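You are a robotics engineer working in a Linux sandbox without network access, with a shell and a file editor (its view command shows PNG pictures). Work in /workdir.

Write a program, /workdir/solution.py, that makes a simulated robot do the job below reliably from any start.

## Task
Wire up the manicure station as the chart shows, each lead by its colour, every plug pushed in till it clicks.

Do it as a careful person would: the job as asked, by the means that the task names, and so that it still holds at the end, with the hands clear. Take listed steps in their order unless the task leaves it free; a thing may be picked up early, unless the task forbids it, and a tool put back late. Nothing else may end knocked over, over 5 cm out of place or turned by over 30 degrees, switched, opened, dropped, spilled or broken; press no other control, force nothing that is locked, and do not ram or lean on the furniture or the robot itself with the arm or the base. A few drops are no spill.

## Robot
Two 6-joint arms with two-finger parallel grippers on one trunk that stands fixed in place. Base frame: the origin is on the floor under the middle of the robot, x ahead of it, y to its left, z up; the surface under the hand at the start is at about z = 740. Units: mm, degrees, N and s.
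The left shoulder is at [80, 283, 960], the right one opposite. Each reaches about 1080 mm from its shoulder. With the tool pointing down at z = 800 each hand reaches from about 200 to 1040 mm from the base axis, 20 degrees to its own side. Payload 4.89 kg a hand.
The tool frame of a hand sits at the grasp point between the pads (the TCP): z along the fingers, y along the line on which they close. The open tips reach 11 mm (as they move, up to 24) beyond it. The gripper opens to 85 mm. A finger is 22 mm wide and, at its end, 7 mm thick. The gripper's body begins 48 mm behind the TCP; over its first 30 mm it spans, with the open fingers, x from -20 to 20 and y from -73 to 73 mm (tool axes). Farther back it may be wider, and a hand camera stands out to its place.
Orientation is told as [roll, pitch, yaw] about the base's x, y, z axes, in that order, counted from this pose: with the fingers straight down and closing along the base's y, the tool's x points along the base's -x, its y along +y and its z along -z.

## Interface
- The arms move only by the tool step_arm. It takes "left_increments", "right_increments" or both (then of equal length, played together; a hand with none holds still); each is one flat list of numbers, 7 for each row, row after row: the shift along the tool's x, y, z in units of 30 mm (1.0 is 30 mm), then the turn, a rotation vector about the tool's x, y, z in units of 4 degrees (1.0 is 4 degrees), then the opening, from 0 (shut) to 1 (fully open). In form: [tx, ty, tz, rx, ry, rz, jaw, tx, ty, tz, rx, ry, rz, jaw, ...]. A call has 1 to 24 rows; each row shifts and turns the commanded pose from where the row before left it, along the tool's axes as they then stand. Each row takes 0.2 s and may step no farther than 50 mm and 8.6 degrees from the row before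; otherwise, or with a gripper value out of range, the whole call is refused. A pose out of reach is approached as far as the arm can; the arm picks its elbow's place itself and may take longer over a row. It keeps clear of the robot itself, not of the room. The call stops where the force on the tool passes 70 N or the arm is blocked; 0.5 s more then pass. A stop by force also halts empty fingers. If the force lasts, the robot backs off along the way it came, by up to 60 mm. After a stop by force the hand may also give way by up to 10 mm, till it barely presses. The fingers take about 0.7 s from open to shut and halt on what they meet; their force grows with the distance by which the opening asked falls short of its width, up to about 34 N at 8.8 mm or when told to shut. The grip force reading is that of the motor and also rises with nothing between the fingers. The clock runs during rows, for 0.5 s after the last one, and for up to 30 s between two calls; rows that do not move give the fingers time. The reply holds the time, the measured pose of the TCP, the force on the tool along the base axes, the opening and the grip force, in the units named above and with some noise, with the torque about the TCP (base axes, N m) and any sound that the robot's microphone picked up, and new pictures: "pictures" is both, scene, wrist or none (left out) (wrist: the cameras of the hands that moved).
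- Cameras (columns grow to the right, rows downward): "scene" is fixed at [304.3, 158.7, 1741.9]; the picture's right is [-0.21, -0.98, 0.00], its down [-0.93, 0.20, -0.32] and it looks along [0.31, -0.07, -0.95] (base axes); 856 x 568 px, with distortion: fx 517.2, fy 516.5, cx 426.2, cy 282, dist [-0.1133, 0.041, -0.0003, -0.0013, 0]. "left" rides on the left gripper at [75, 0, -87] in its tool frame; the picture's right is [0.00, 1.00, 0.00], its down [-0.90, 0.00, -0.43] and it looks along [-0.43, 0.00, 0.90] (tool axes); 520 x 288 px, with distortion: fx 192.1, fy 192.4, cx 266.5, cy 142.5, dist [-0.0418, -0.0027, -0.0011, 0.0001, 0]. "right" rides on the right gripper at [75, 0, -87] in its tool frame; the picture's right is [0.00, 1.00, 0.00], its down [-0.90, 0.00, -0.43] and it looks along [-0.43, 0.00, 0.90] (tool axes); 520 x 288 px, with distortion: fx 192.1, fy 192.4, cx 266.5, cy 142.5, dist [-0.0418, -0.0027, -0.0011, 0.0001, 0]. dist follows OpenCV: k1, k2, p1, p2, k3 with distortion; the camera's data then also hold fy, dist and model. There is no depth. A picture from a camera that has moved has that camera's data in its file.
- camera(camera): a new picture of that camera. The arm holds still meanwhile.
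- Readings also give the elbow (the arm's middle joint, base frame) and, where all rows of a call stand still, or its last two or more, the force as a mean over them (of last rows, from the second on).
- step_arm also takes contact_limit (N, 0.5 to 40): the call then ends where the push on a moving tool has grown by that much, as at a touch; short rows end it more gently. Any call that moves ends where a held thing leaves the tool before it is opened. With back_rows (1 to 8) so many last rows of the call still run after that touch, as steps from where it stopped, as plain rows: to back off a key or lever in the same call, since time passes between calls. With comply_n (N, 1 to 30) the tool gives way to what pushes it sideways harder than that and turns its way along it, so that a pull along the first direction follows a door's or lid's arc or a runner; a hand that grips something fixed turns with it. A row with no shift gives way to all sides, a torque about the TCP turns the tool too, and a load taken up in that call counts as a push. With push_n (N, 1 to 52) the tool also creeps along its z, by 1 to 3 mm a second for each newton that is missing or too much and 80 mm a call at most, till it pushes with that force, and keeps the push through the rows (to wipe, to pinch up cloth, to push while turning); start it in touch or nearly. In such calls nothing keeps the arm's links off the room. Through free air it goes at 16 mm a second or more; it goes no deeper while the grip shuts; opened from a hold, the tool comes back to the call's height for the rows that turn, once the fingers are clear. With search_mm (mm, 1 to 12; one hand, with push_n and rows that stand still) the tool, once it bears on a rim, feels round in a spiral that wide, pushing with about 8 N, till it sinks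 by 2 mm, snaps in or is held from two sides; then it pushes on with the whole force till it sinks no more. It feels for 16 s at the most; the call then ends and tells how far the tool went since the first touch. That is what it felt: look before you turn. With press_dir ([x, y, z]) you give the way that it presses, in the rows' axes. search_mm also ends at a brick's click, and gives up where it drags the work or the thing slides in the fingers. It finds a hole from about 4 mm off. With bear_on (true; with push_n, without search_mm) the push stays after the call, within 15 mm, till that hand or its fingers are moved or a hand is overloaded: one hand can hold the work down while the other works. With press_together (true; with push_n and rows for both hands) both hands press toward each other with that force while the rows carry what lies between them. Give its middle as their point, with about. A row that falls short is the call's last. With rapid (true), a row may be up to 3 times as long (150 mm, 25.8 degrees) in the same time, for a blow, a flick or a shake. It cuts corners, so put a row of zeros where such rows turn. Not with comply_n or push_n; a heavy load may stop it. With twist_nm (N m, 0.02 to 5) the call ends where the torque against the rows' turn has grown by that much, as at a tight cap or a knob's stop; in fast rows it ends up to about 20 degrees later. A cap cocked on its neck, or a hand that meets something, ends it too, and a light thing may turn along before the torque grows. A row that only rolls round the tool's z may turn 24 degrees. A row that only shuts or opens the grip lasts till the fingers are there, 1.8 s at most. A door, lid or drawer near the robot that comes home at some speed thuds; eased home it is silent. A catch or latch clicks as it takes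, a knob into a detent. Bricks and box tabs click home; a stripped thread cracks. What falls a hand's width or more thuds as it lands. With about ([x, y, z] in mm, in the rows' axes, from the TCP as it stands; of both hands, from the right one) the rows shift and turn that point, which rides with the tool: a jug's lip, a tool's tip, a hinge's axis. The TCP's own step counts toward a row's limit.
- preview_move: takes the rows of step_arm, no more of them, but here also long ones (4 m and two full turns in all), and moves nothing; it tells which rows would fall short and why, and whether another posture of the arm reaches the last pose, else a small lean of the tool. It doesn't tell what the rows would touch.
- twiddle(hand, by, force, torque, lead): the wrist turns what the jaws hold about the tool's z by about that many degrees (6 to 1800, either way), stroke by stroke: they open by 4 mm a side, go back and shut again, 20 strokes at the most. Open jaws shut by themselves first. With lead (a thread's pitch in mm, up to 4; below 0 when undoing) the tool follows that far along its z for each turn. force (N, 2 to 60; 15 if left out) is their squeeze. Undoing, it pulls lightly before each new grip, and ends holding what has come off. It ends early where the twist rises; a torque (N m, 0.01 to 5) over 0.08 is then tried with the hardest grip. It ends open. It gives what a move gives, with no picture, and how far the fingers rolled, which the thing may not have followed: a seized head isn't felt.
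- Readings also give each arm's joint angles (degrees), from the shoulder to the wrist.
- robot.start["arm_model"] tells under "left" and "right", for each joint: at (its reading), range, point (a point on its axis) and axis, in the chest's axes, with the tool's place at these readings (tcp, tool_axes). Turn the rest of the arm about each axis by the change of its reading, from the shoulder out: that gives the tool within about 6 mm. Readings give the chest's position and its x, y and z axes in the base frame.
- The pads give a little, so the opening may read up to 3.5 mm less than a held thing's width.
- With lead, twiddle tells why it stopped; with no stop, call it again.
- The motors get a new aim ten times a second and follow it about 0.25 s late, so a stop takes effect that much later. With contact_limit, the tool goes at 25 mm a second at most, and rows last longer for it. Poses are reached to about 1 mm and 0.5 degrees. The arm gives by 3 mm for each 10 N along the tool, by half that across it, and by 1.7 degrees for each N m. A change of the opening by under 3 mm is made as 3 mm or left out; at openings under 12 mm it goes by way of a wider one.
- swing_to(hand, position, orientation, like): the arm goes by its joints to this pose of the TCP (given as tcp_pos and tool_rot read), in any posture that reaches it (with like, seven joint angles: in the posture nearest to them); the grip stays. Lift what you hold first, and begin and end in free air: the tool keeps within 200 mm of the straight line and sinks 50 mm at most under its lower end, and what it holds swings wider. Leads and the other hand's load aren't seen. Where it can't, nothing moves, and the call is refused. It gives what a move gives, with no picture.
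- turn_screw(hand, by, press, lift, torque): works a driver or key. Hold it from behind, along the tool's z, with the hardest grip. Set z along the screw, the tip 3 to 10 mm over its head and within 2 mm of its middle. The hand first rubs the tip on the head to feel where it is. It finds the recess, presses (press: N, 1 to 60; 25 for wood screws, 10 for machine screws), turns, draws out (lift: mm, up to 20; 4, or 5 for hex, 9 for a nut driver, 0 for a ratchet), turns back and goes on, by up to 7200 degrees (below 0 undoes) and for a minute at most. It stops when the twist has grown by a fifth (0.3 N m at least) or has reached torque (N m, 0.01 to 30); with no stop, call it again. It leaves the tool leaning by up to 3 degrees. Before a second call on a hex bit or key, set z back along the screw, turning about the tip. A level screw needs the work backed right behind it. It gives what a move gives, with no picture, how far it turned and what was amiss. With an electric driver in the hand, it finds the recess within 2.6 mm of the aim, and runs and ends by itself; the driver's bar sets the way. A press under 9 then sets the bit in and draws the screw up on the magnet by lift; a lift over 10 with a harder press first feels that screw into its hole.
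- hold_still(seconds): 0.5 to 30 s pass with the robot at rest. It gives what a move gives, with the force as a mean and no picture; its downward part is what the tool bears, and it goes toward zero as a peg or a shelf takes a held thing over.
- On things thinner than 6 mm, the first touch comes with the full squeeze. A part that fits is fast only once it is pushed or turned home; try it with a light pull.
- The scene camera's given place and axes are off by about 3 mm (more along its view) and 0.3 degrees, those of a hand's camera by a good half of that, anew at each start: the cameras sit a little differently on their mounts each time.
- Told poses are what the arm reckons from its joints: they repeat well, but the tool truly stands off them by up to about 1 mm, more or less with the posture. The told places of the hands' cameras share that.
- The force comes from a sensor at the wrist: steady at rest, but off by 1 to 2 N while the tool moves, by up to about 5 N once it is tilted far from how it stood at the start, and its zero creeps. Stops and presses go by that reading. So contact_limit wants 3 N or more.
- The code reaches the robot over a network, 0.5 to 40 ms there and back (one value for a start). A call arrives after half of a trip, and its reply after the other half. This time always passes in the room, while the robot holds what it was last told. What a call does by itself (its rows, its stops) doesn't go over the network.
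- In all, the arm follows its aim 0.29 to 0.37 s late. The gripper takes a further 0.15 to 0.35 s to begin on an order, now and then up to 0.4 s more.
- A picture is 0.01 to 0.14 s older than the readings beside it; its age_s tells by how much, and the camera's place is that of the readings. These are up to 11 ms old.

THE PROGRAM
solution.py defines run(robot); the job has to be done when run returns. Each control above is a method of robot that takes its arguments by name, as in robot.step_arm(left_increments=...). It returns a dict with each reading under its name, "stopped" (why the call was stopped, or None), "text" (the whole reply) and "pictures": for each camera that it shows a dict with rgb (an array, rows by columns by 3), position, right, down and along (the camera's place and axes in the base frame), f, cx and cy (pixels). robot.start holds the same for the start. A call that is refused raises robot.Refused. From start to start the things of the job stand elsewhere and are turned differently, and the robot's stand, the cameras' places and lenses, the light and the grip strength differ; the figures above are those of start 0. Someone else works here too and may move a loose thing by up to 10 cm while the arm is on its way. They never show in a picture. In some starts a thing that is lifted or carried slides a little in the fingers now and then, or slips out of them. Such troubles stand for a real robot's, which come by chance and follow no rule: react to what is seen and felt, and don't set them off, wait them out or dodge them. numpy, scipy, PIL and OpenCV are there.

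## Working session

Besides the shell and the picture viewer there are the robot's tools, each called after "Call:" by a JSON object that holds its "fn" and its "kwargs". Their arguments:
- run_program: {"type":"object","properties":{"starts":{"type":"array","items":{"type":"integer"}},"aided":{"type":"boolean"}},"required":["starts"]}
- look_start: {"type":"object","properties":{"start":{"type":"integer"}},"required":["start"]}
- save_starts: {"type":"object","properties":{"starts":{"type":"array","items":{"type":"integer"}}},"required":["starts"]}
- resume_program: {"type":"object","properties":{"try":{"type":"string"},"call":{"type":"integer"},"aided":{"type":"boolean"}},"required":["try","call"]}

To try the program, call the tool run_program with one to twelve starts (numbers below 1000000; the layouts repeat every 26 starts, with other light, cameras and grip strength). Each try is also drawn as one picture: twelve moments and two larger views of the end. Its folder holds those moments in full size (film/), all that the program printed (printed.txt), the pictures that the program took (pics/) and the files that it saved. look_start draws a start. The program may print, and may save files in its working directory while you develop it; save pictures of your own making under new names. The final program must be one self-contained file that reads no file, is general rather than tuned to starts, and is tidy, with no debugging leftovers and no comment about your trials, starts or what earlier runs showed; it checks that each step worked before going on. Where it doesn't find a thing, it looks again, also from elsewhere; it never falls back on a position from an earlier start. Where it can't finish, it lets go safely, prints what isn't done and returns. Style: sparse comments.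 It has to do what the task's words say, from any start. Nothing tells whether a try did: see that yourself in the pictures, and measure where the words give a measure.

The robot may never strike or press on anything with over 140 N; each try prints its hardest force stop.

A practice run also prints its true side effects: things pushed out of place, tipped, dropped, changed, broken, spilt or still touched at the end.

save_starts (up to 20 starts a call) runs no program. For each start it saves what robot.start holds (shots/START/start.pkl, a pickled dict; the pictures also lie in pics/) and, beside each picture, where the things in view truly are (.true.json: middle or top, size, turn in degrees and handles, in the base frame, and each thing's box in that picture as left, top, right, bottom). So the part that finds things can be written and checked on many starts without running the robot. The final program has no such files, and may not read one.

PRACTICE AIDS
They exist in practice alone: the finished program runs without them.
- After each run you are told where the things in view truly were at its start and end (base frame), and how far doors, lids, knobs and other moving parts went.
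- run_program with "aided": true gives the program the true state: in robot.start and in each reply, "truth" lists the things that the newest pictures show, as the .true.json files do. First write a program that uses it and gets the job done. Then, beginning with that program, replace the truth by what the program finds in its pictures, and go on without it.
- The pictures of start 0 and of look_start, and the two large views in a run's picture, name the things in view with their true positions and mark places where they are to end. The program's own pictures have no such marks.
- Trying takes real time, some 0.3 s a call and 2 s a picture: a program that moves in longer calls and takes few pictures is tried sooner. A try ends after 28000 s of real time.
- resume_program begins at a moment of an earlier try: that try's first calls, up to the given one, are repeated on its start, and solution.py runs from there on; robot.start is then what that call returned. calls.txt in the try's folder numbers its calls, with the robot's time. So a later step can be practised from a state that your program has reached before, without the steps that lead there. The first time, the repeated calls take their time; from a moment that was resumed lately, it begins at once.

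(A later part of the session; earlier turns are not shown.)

View /workdir/v/m0.png

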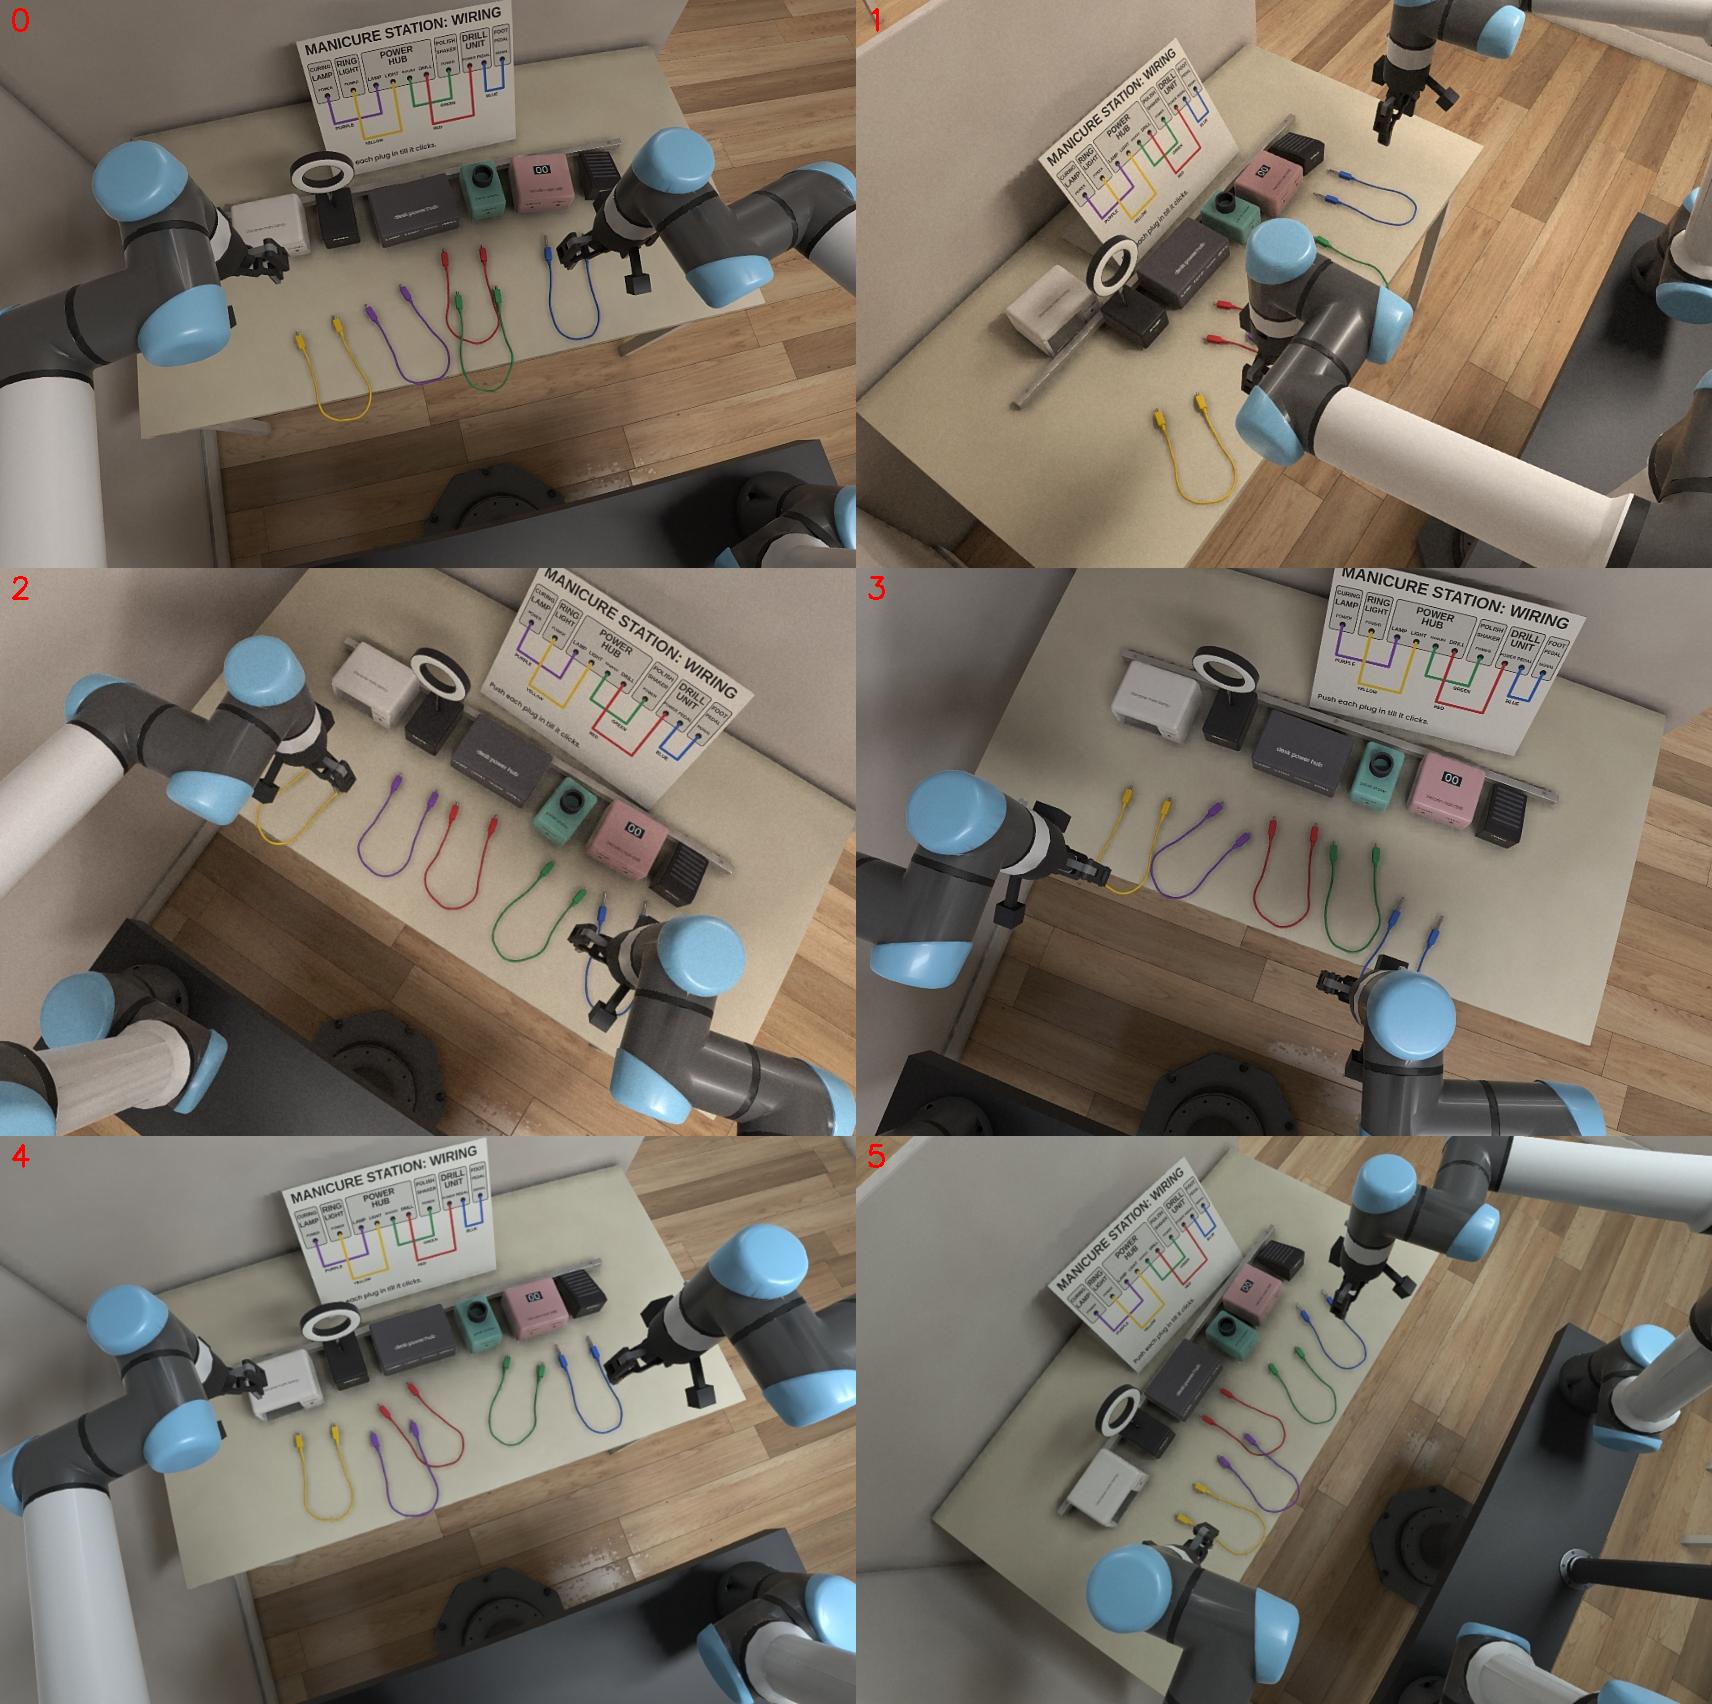

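View /workdir/v/m1.png

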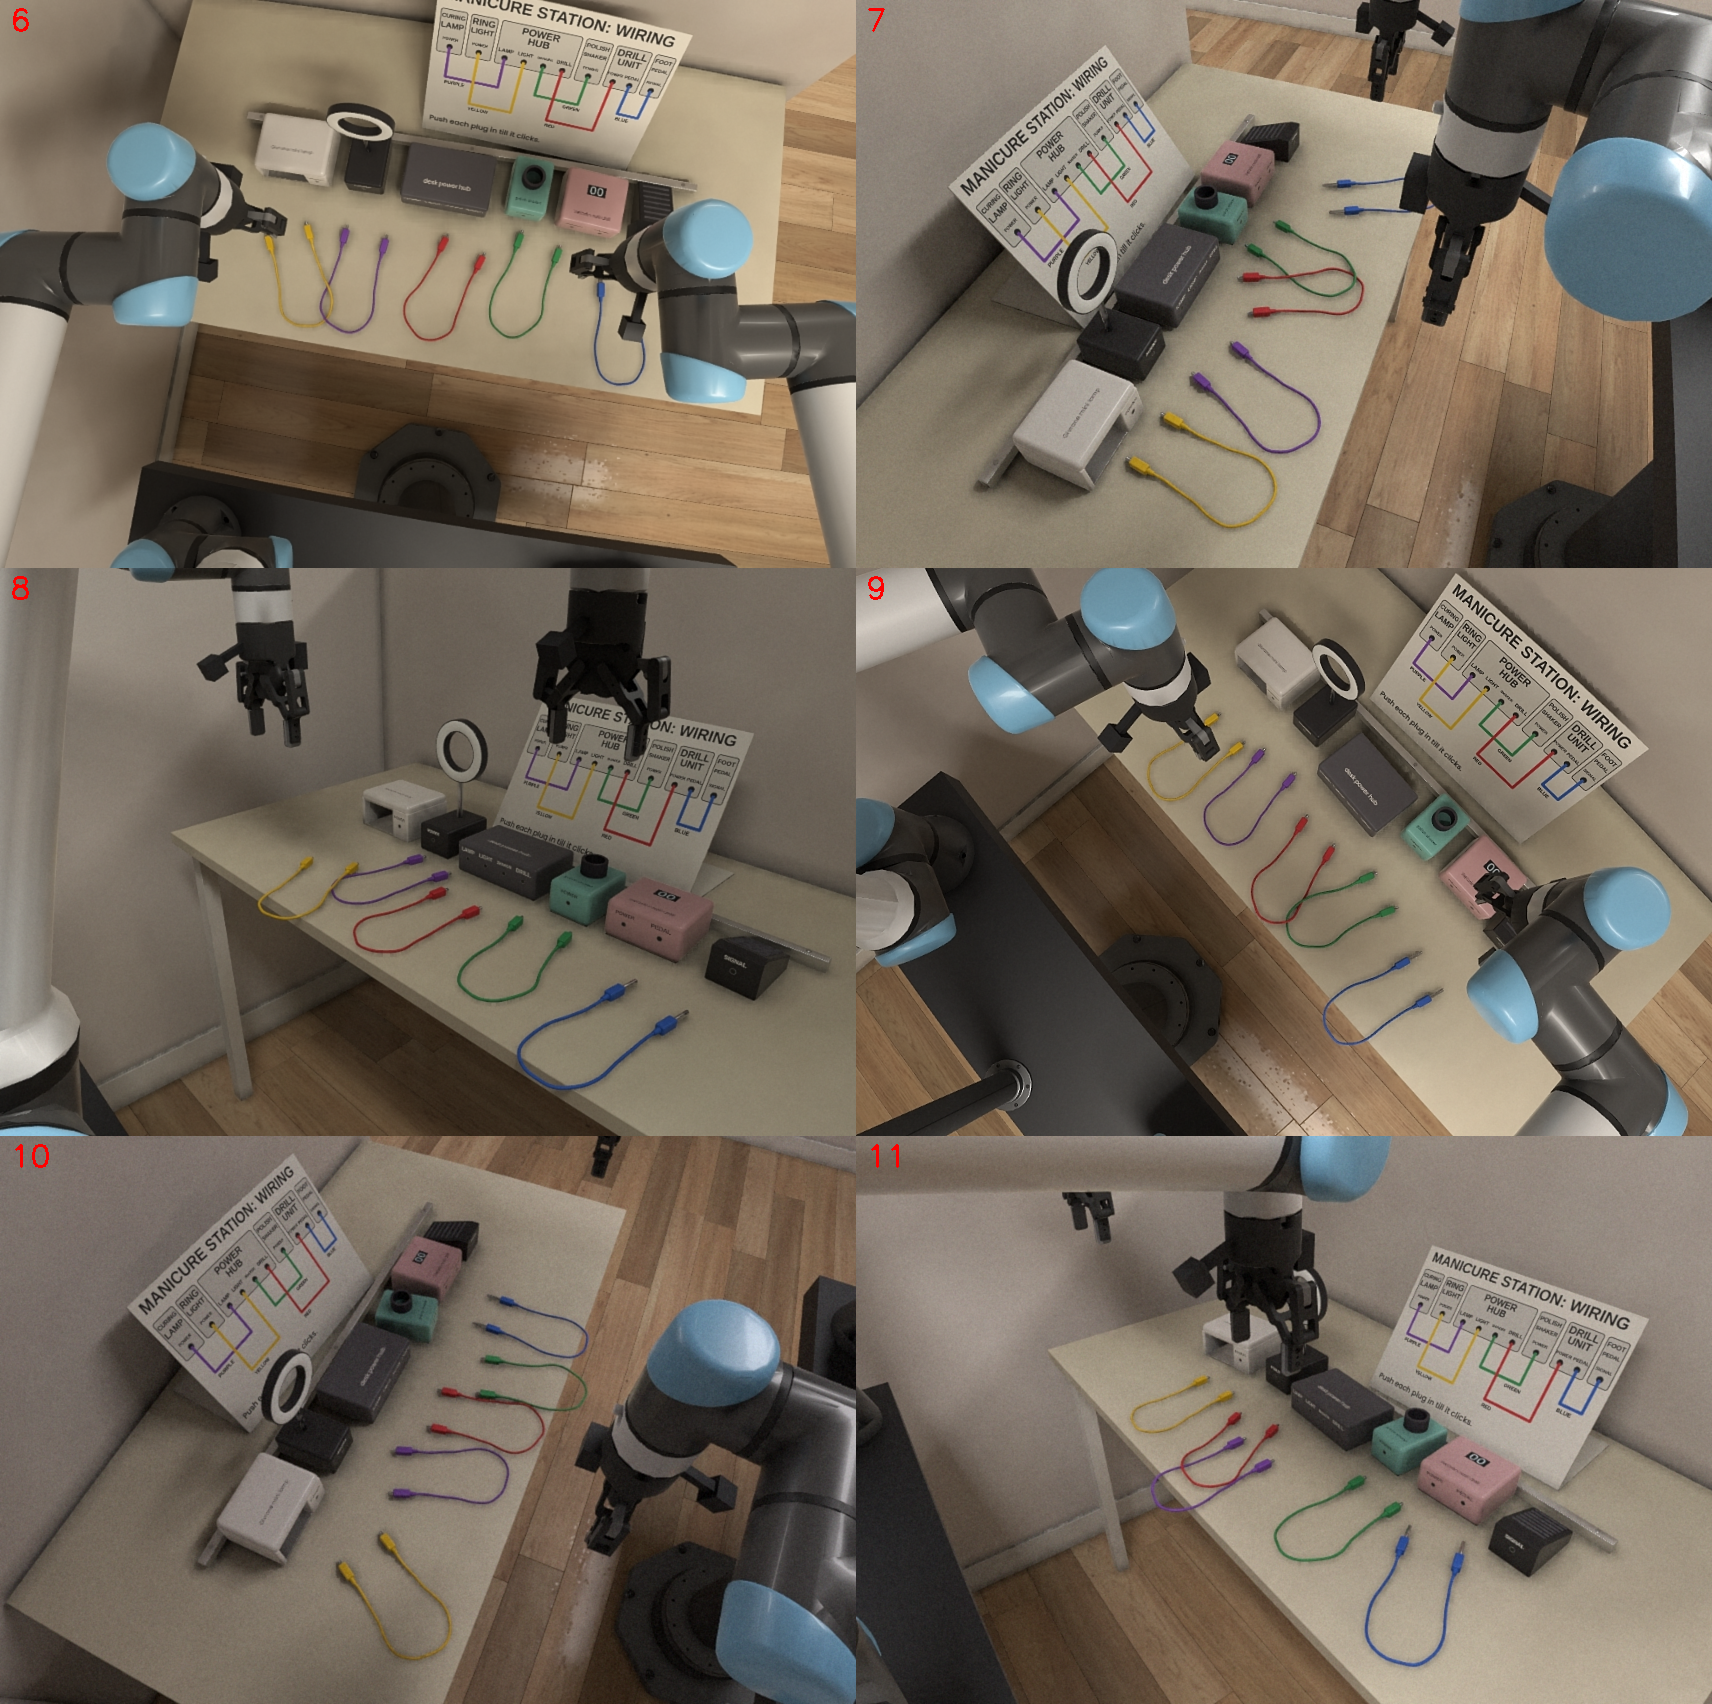

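View /workdir/v/m2.png

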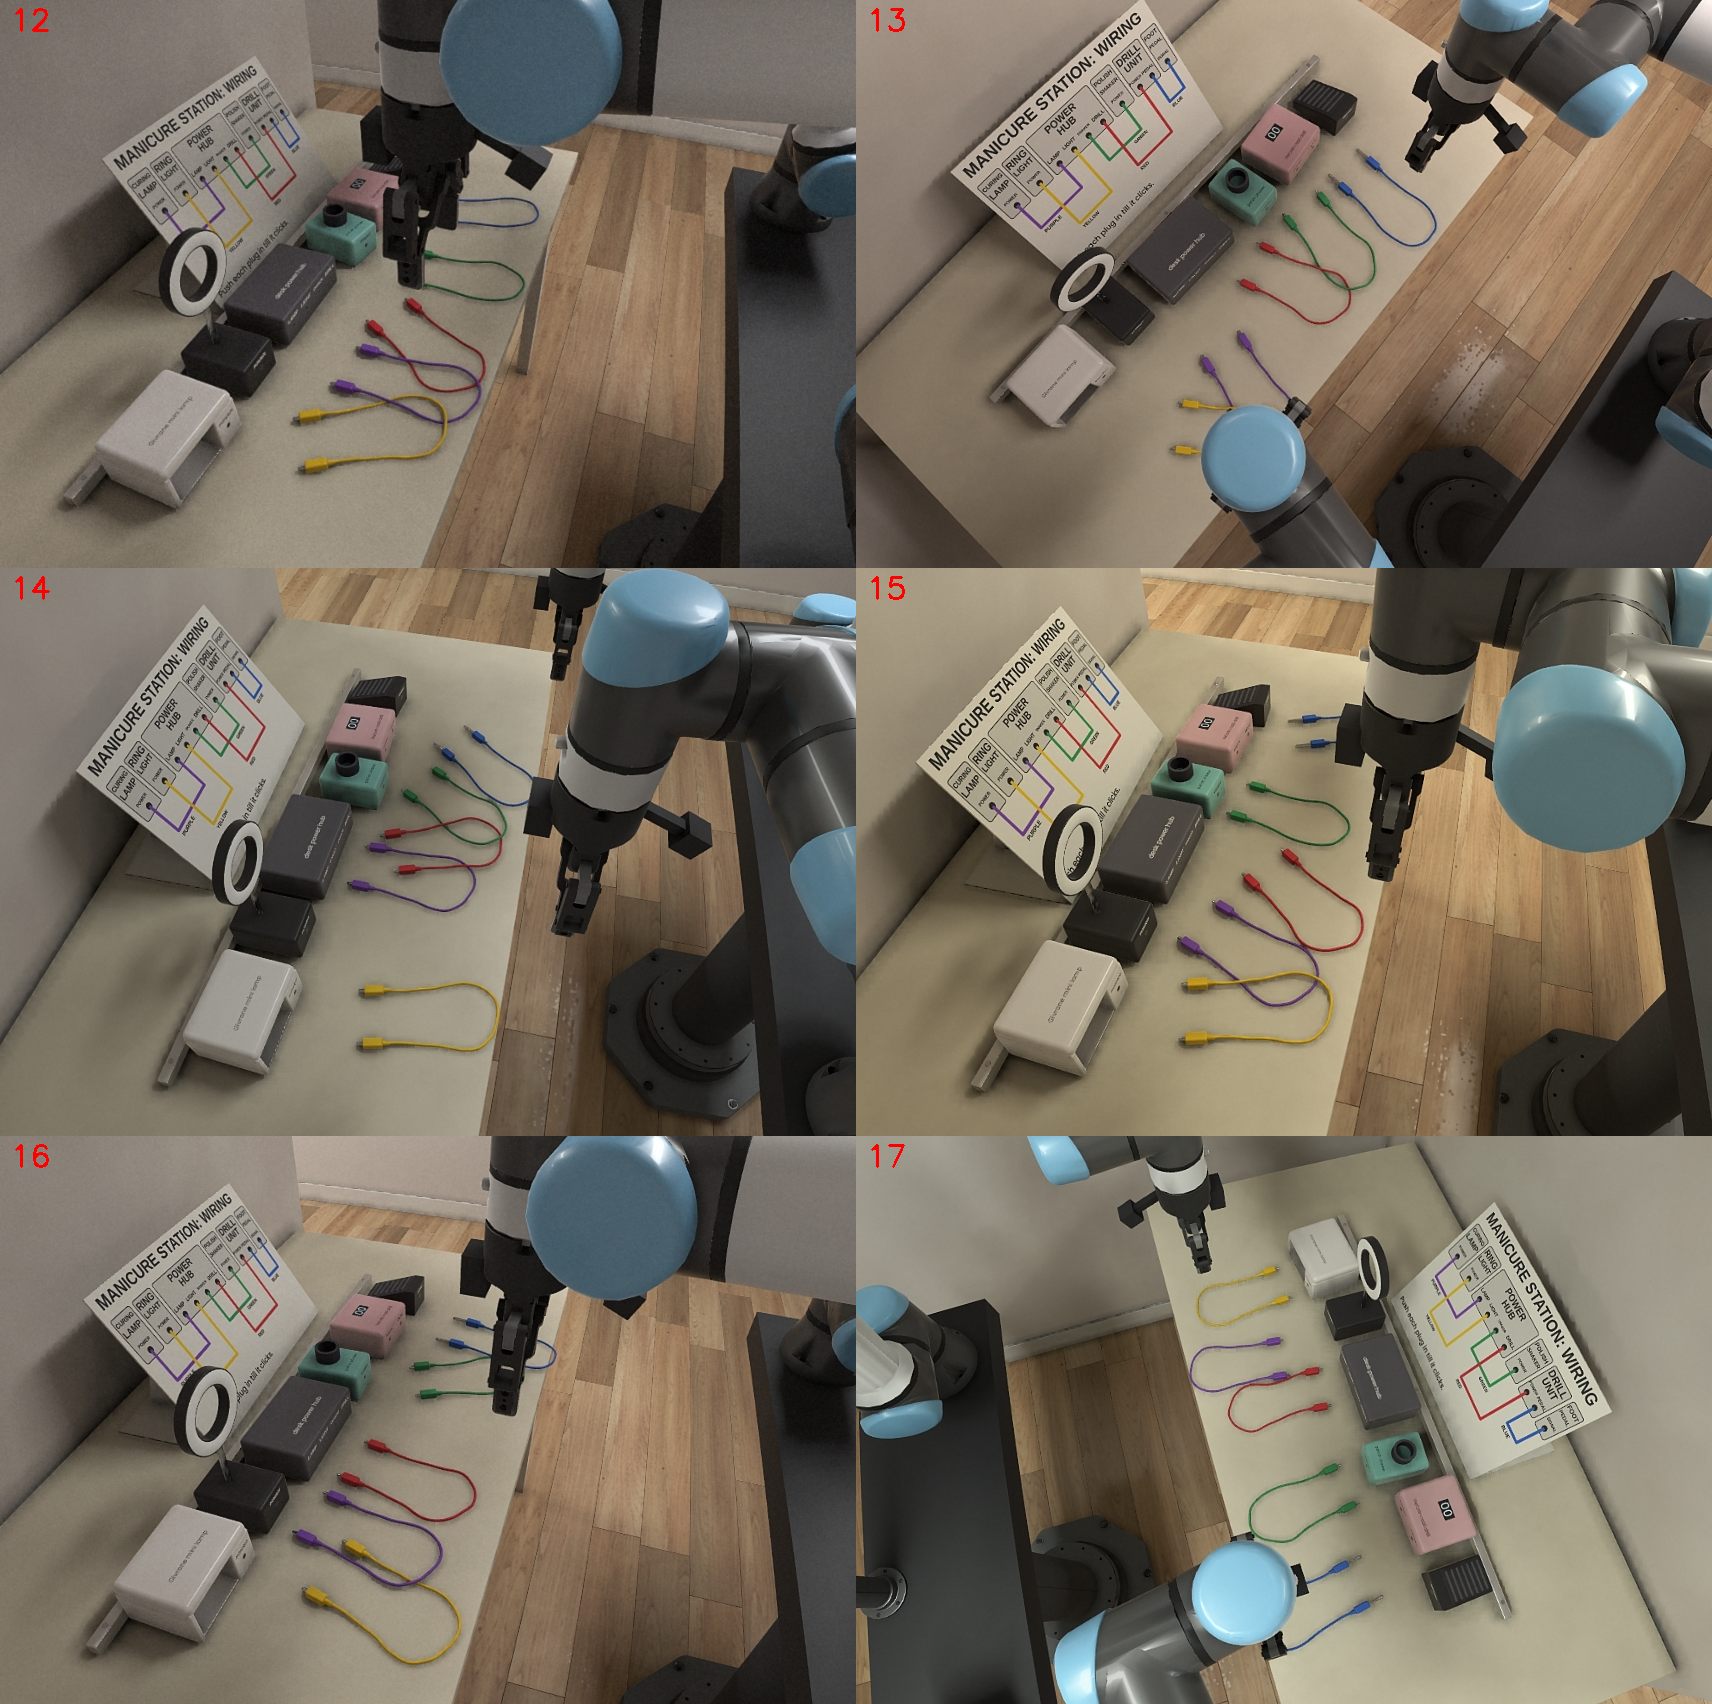

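View /workdir/v/m3.png

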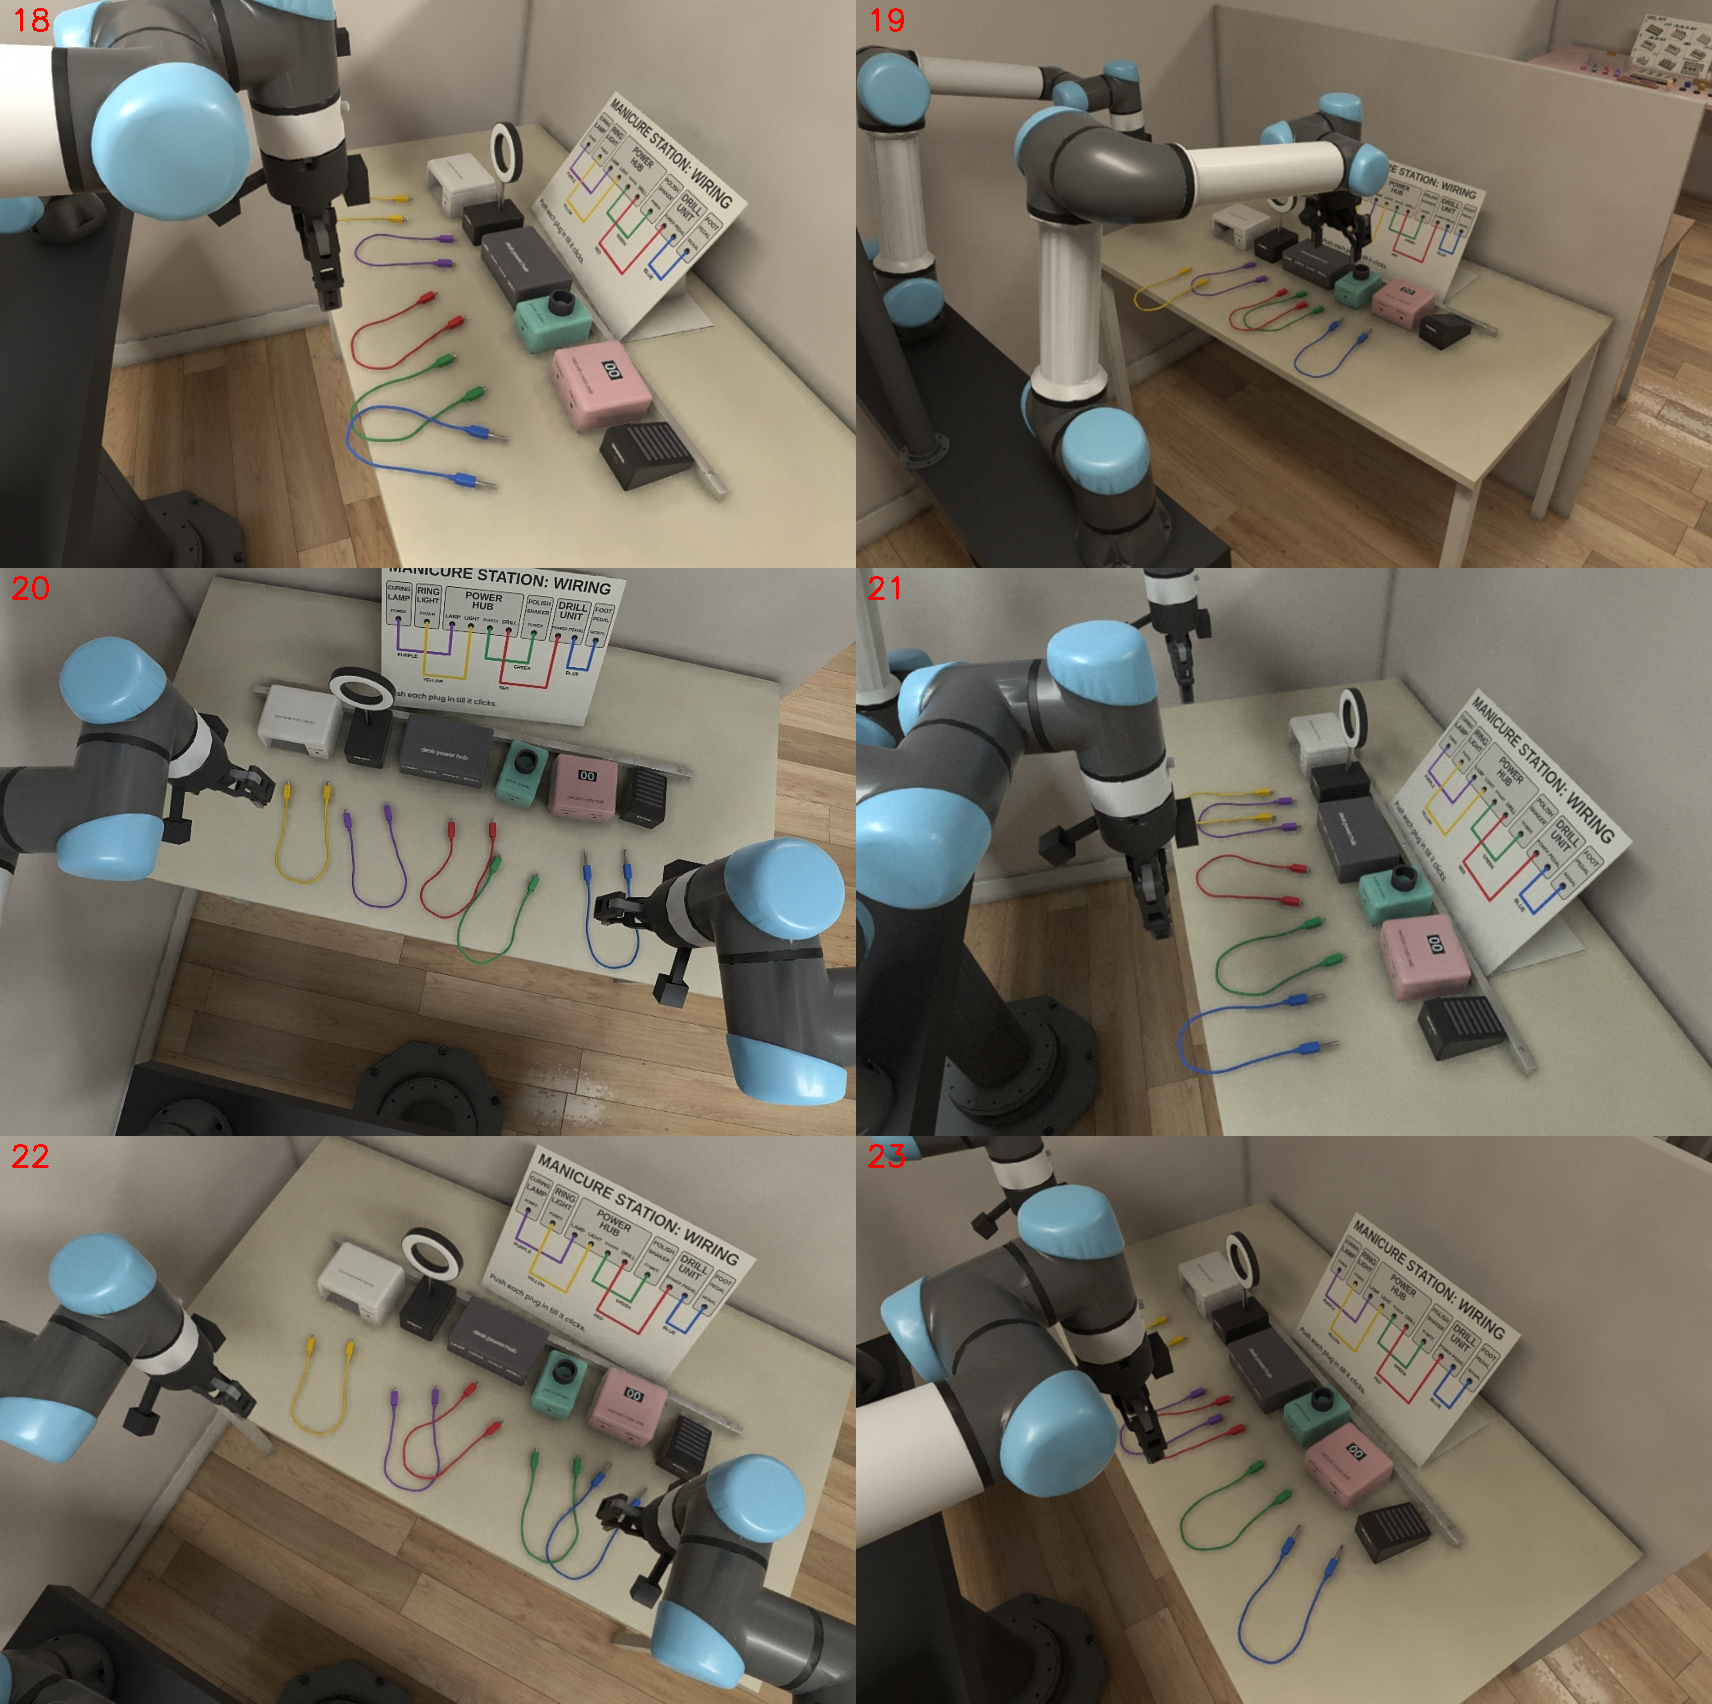

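View /workdir/v/m4.png

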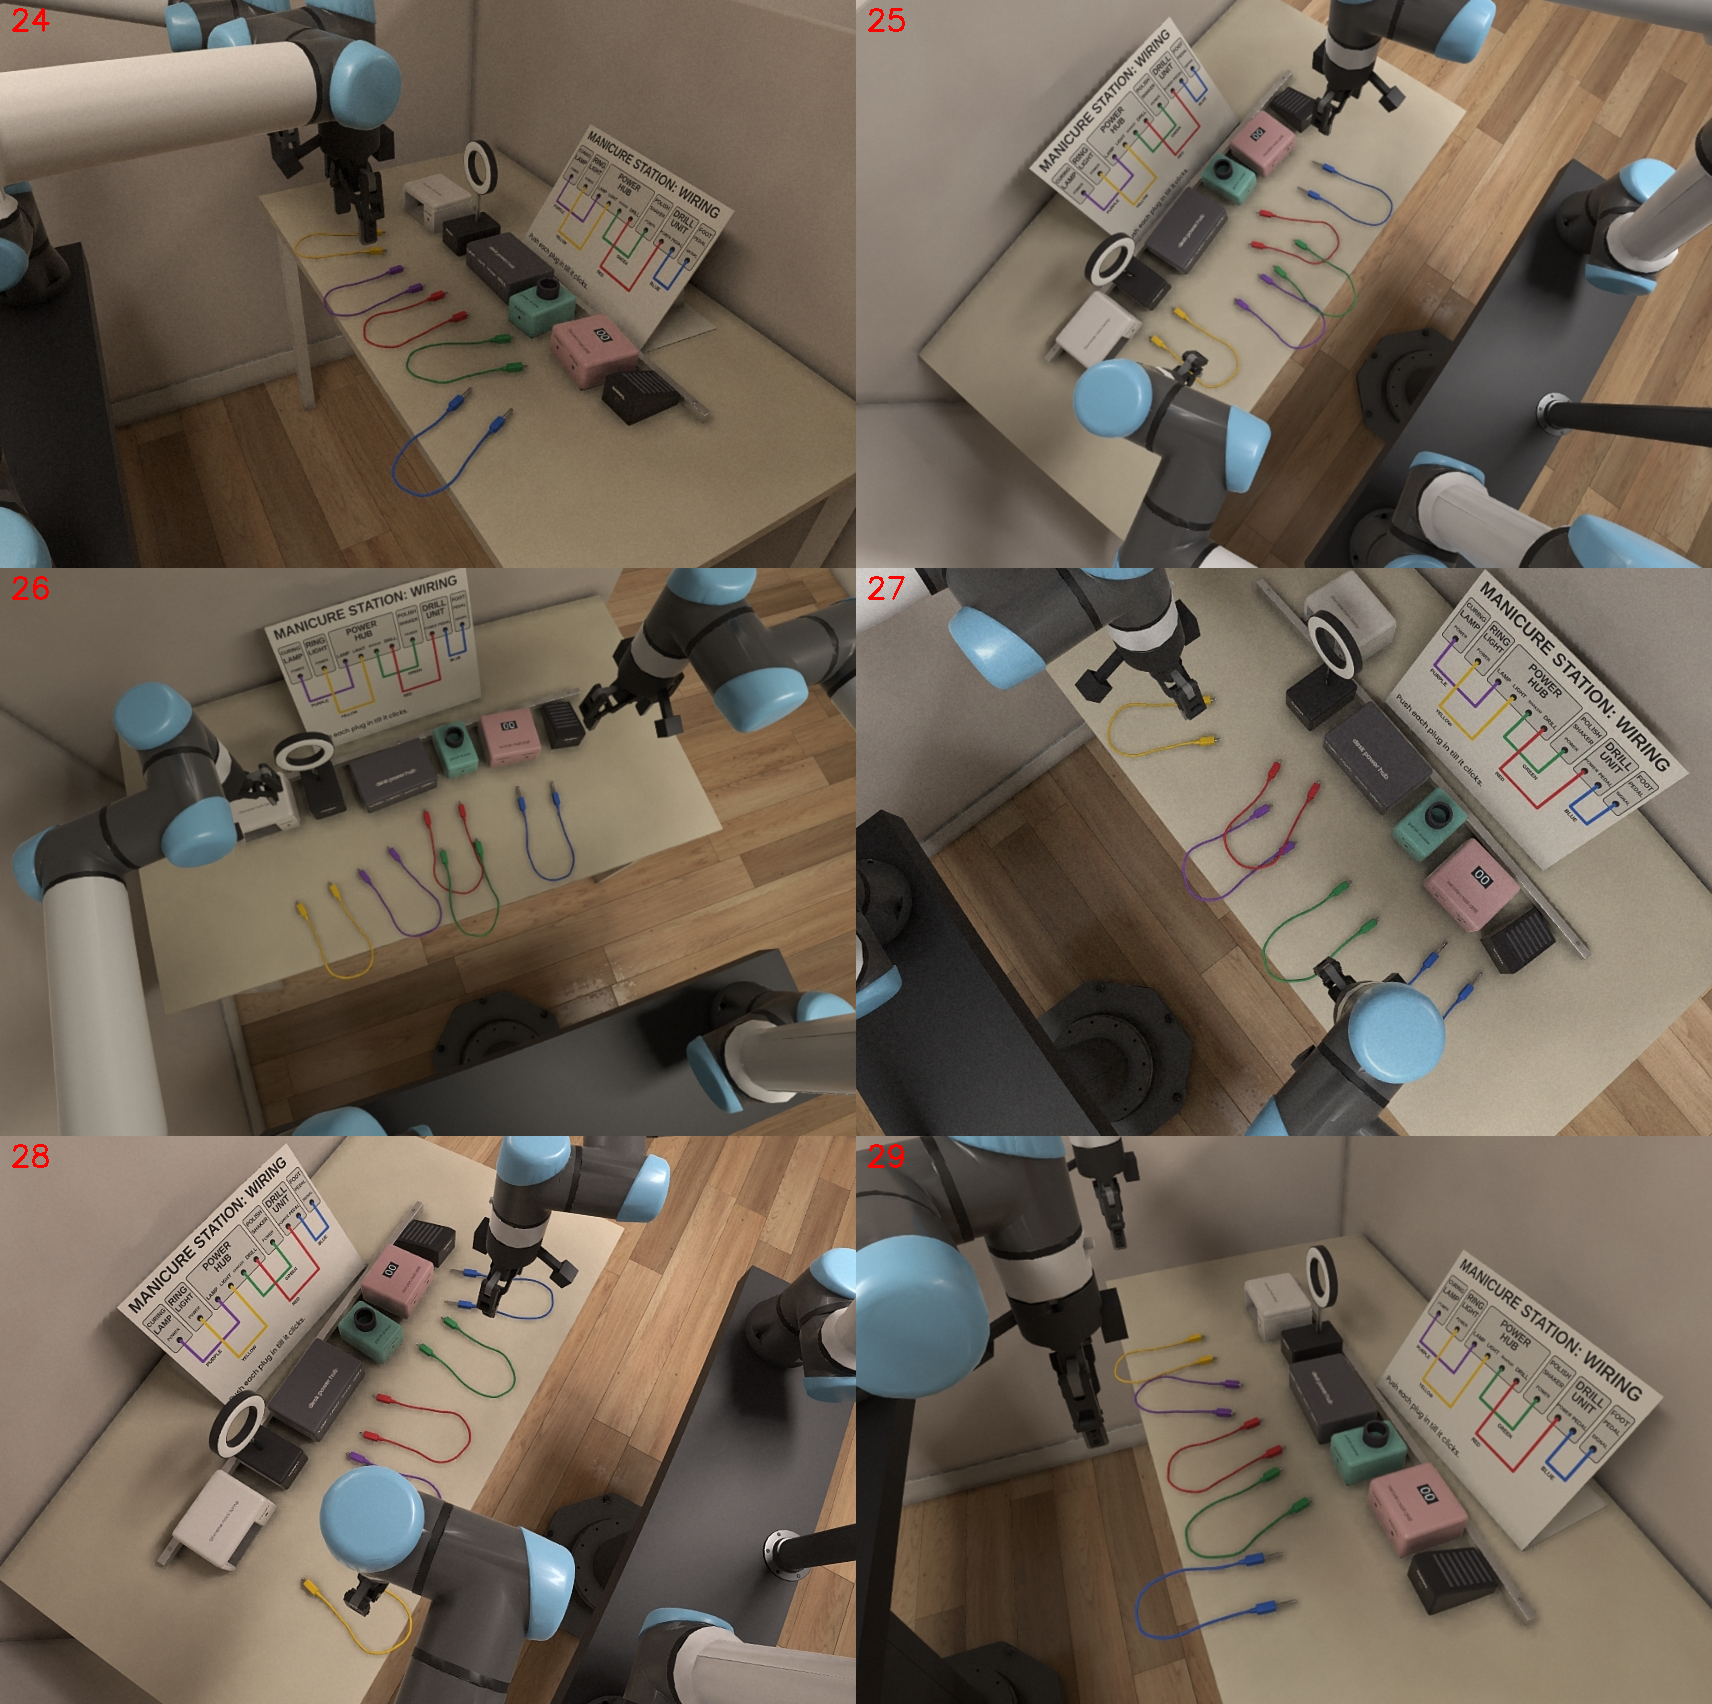

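```bash
cd /workdir; python3 -c "
import json,pickle
for s in range(30):
    T={}
    for c in ['scene','left','right']:
        for t in json.load(open(f'shots/{s}/pics/000_{c}.true.json'))['things']:
            T[(t['name'],tuple(t['centre']))]=t
    d=pickle.load(open(f'shots/{s}/start.pkl','rb'))
    print(s,' '.join(f\"{k[0][:2]}{int(k[1][0])},{int(k[1][1])},{int(k[1][2])}/{int(t['yaw'])+90}\" for k,t in sorted(T.items()) if 'lead' not in k[0]), d['chest position'])
"
```

```text
0 bl639,-250,746/-9 bl651,-171,746/-9 dr795,-193,770/-6 gr575,-42,746/-6 gr579,38,747/-6 pu593,213,746/20 pu620,138,746/20 re668,-35,746/-5 re676,44,746/-6 ye565,361,746/12 ye582,283,746/12 [-0.1, 0.0, 959.9]
1 bl763,-238,746/9 bl775,-317,746/9 dr884,-185,770/3 gr708,-129,746/-2 gr711,-49,746/-2 pu682,65,746/-5 pu689,145,746/-5 re754,190,746/23 re785,117,746/23 ye693,310,746/-32 ye735,378,746/-32 [-0.0, -0.0, 959.9]
2 bl665,-176,746/20 bl693,-251,746/20 de805,295,861/0 gr661,-126,746/-9 gr673,-47,746/-9 pu661,292,746/7 pu671,212,746/7 re671,163,746/14 re691,86,746/14 ye597,375,746/-13 ye615,453,746/-13 [-0.0, -0.0, 959.9]
3 bl694,-257,746/-7 bl703,-178,746/-7 gr772,-31,746/16 gr794,-107,746/16 pu737,140,746/-28 pu774,210,746/-27 re778,94,746/11 re792,16,746/11 ye742,380,746/2 ye745,300,746/1 [-0.0, 0.0, 959.8]
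4 bl667,-349,746/-2 bl669,-269,746/-2 gr652,-212,746/-34 gr696,-145,746/-34 mi789,338,778/0 pu615,98,747/0 pu617,187,746/1 re672,148,746/20 re701,73,746/21 ye660,263,746/-5 ye667,343,746/-5 [-0.0, -0.1, 960.1]
5 bl725,-298,746/-27 bl761,-227,746/-27 gr710,-127,746/-25 gr743,-55,746/-25 po872,-67,781/-2 pu695,125,747/-13 pu716,202,746/-13 re806,139,746/1 re807,59,746/0 ye722,363,746/4 ye727,283,746/4 [0.1, -0.1, 960.1]
6 bl643,-241,746/7 bl653,-321,746/7 dr795,-195,770/-4 gr686,-147,746/-12 gr702,-69,746/-12 pu649,189,746/-5 pu656,269,746/-5 re647,0,746/-18 re672,76,746/-18 ye619,413,746/25 ye652,340,746/26 [-0.2, 0.1, 960.0]
7 bl729,-241,746/27 bl766,-312,746/27 fo942,-380,768/0 gr826,-157,746/-17 gr851,-81,746/-18 pu787,126,746/-23 pu818,200,746/-23 re785,45,746/27 re831,-19,747/22 ye827,274,746/-8 ye838,353,746/-8 [-0.0, -0.1, 960.1]
8 bl707,-403,746/-10 bl721,-324,746/-10 dr888,-288,770/1 gr755,-126,746/11 gr770,-204,746/11 pu785,64,746/-12 pu801,143,746/-13 re732,-56,746/-5 re739,24,746/-5 ye652,269,746/28 ye695,193,747/23 [-0.0, 0.2, 960.0]
9 bl576,-392,746/-13 bl595,-314,746/-13 dr805,-295,770/0 gr630,-222,746/-21 gr645,-148,746/-18 pu651,172,746/8 pu663,93,746/8 re622,12,746/15 re623,-66,746/17 ye630,214,746/-2 ye633,294,746/-2 [-0.1, -0.1, 960.1]
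10 bl768,-252,746/-1 bl769,-172,746/-1 fo931,-365,768/-1 gr716,-23,746/13 gr735,-101,746/13 pu780,218,746/22 pu809,144,746/22 re770,80,746/9 re783,1,746/9 ye765,304,746/-30 ye804,374,746/-30 [0.0, 0.0, 959.9]
11 bl691,-304,746/27 bl728,-375,746/27 gr724,-169,746/0 gr725,-249,746/0 po849,-165,781/-5 pu629,37,746/2 pu631,-43,746/1 re671,101,746/22 re702,27,746/23 ye691,254,746/6 ye699,175,746/6 [0.0, -0.0, 959.9]
12 bl689,-214,746/22 bl719,-288,746/22 dr844,-207,770/-3 gr675,-29,746/7 gr684,-109,746/7 pu679,141,747/1 pu683,218,747/1 re653,24,746/-29 re691,93,746/-28 ye661,347,746/33 ye706,281,746/34 [0.1, 0.0, 959.9]
13 bl743,-391,746/-6 bl751,-311,746/-6 dr890,-296,770/7 gr759,-266,746/-13 gr778,-188,746/-14 pu696,40,746/-17 pu718,115,746/-16 re759,-43,746/14 re779,-121,747/14 ye653,252,746/33 ye696,185,747/33 [-0.1, -0.1, 959.7]
14 bl678,-217,746/-38 bl728,-155,746/-38 gr726,-95,746/-30 gr766,-26,746/-29 po869,-20,781/-3 pu792,103,746/4 pu799,185,746/-1 re732,136,747/19 re775,67,747/24 ye707,435,746/14 ye727,358,746/14 [0.0, 0.1, 959.9]
15 bl777,-303,746/25 bl812,-376,746/25 fo941,-365,768/6 gr843,-160,746/-7 gr853,-81,746/-7 pu813,109,746/-19 pu840,185,746/-19 re744,-16,746/-34 re789,50,746/-34 ye781,316,746/19 ye807,241,747/19 [0.0, -0.1, 960.1]
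16 bl715,-411,746/-9 bl728,-332,747/-9 dr888,-308,770/-2 gr725,-174,746/26 gr760,-245,746/27 pu783,91,746/-9 pu795,170,746/-9 re765,-27,746/-9 re778,52,746/-9 ye723,166,746/-16 ye743,251,746/-12 [-0.1, -0.0, 959.9]
17 bl722,-179,746/10 bl736,-258,746/10 de905,295,861/0 gr753,-1,746/7 gr762,-80,746/7 pu716,215,746/-8 pu727,295,746/-8 re774,126,746/-6 re783,205,746/-6 ye769,466,746/4 ye774,386,746/4 [-0.0, -0.1, 960.0]
18 bl660,-330,746/-32 bl705,-265,747/-33 de905,195,861/0 gr694,-115,746/13 gr716,-192,746/13 pu775,121,746/-22 pu804,195,746/-22 re713,37,746/20 re741,-38,746/20 ye727,295,746/-23 ye758,369,746/-23 [-0.0, 0.1, 959.9]
19 bl796,-252,746/6 bl804,-332,746/6 dr947,-340,770/3 gr812,-182,746/-12 gr838,-105,746/-18 pu820,22,746/-22 pu850,96,746/-22 re800,-138,746/-12 re810,-62,746/-7 ye705,124,747/-3 ye709,204,746/-3 [0.2, 0.1, 960.0]
20 bl685,-172,746/13 bl704,-250,746/13 gr633,-75,746/-16 gr655,2,746/-16 mi855,435,778/0 pu682,300,746/23 pu714,226,746/23 re705,98,746/11 re721,20,746/11 ye715,432,746/10 ye730,354,746/10 [0.0, -0.0, 960.1]
21 bl692,-443,746/-4 bl697,-363,746/-4 de905,95,861/0 gr750,-227,746/8 gr761,-307,746/8 pu774,15,746/-9 pu786,95,746/-9 re727,-171,746/-26 re762,-99,746/-26 ye734,56,746/-11 ye749,134,746/-11 [0.1, 0.1, 960.0]
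22 bl796,-279,746/-11 bl810,-200,747/-13 fo934,-320,768/-2 gr778,-77,746/19 gr805,-153,746/19 pu760,212,746/27 pu800,145,747/25 re797,18,746/-23 re846,93,746/-13 ye779,417,746/22 ye809,342,746/22 [-0.0, -0.0, 960.0]
23 bl680,-304,746/30 bl721,-373,746/30 de855,195,861/0 gr703,-145,746/8 gr714,-224,746/8 pu687,72,746/0 pu688,-7,746/-4 re713,-52,746/-7 re723,28,746/-9 ye709,315,746/4 ye715,235,746/4 [0.1, -0.2, 959.9]
24 bl688,-184,746/25 bl722,-257,746/25 gr811,-158,746/-17 gr835,-82,746/-17 pu757,216,746/5 pu764,136,746/5 re791,93,746/4 re797,13,746/4 ye750,305,746/-22 ye780,379,746/-22 [0.0, 0.1, 960.0]
25 bl631,-113,746/9 bl643,-192,746/9 dr791,-142,770/-4 gr572,4,747/1 gr572,85,746/-8 pu587,117,747/2 pu596,196,746/-2 re652,65,746/23 re684,-9,746/23 ye695,296,746/-1 ye697,376,746/-1 [0.0, 0.0, 960.1]
26 bl639,-250,746/-9 bl651,-171,746/-9 gr575,-42,746/-6 gr579,38,747/-6 mi805,385,778/0 pu593,213,746/20 pu620,138,746/20 re668,-35,746/-5 re676,44,746/-6 ye565,361,746/12 ye582,283,746/12 [-0.1, 0.1, 959.8]
27 bl763,-238,746/9 bl775,-317,746/9 de905,245,861/0 gr708,-129,746/-2 gr711,-49,746/-2 pu682,65,746/-5 pu689,145,746/-5 re754,190,746/23 re785,117,746/23 ye693,310,746/-32 ye735,378,746/-32 [-0.2, -0.0, 960.0]
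28 bl665,-176,746/20 bl693,-251,746/20 gr661,-126,746/-9 gr673,-47,746/-9 po782,-17,781/-6 pu661,292,746/7 pu671,212,746/7 re671,163,746/14 re691,86,746/14 ye597,375,746/-13 ye615,453,746/-13 [0.1, 0.0, 960.1]
29 bl694,-257,746/-7 bl703,-178,746/-7 gr772,-31,746/16 gr794,-107,746/16 mi933,389,778/0 pu737,140,746/-28 pu774,210,746/-27 re778,94,746/11 re792,16,746/11 ye742,380,746/2 ye745,300,746/1 [0.0, 0.0, 959.9]
```

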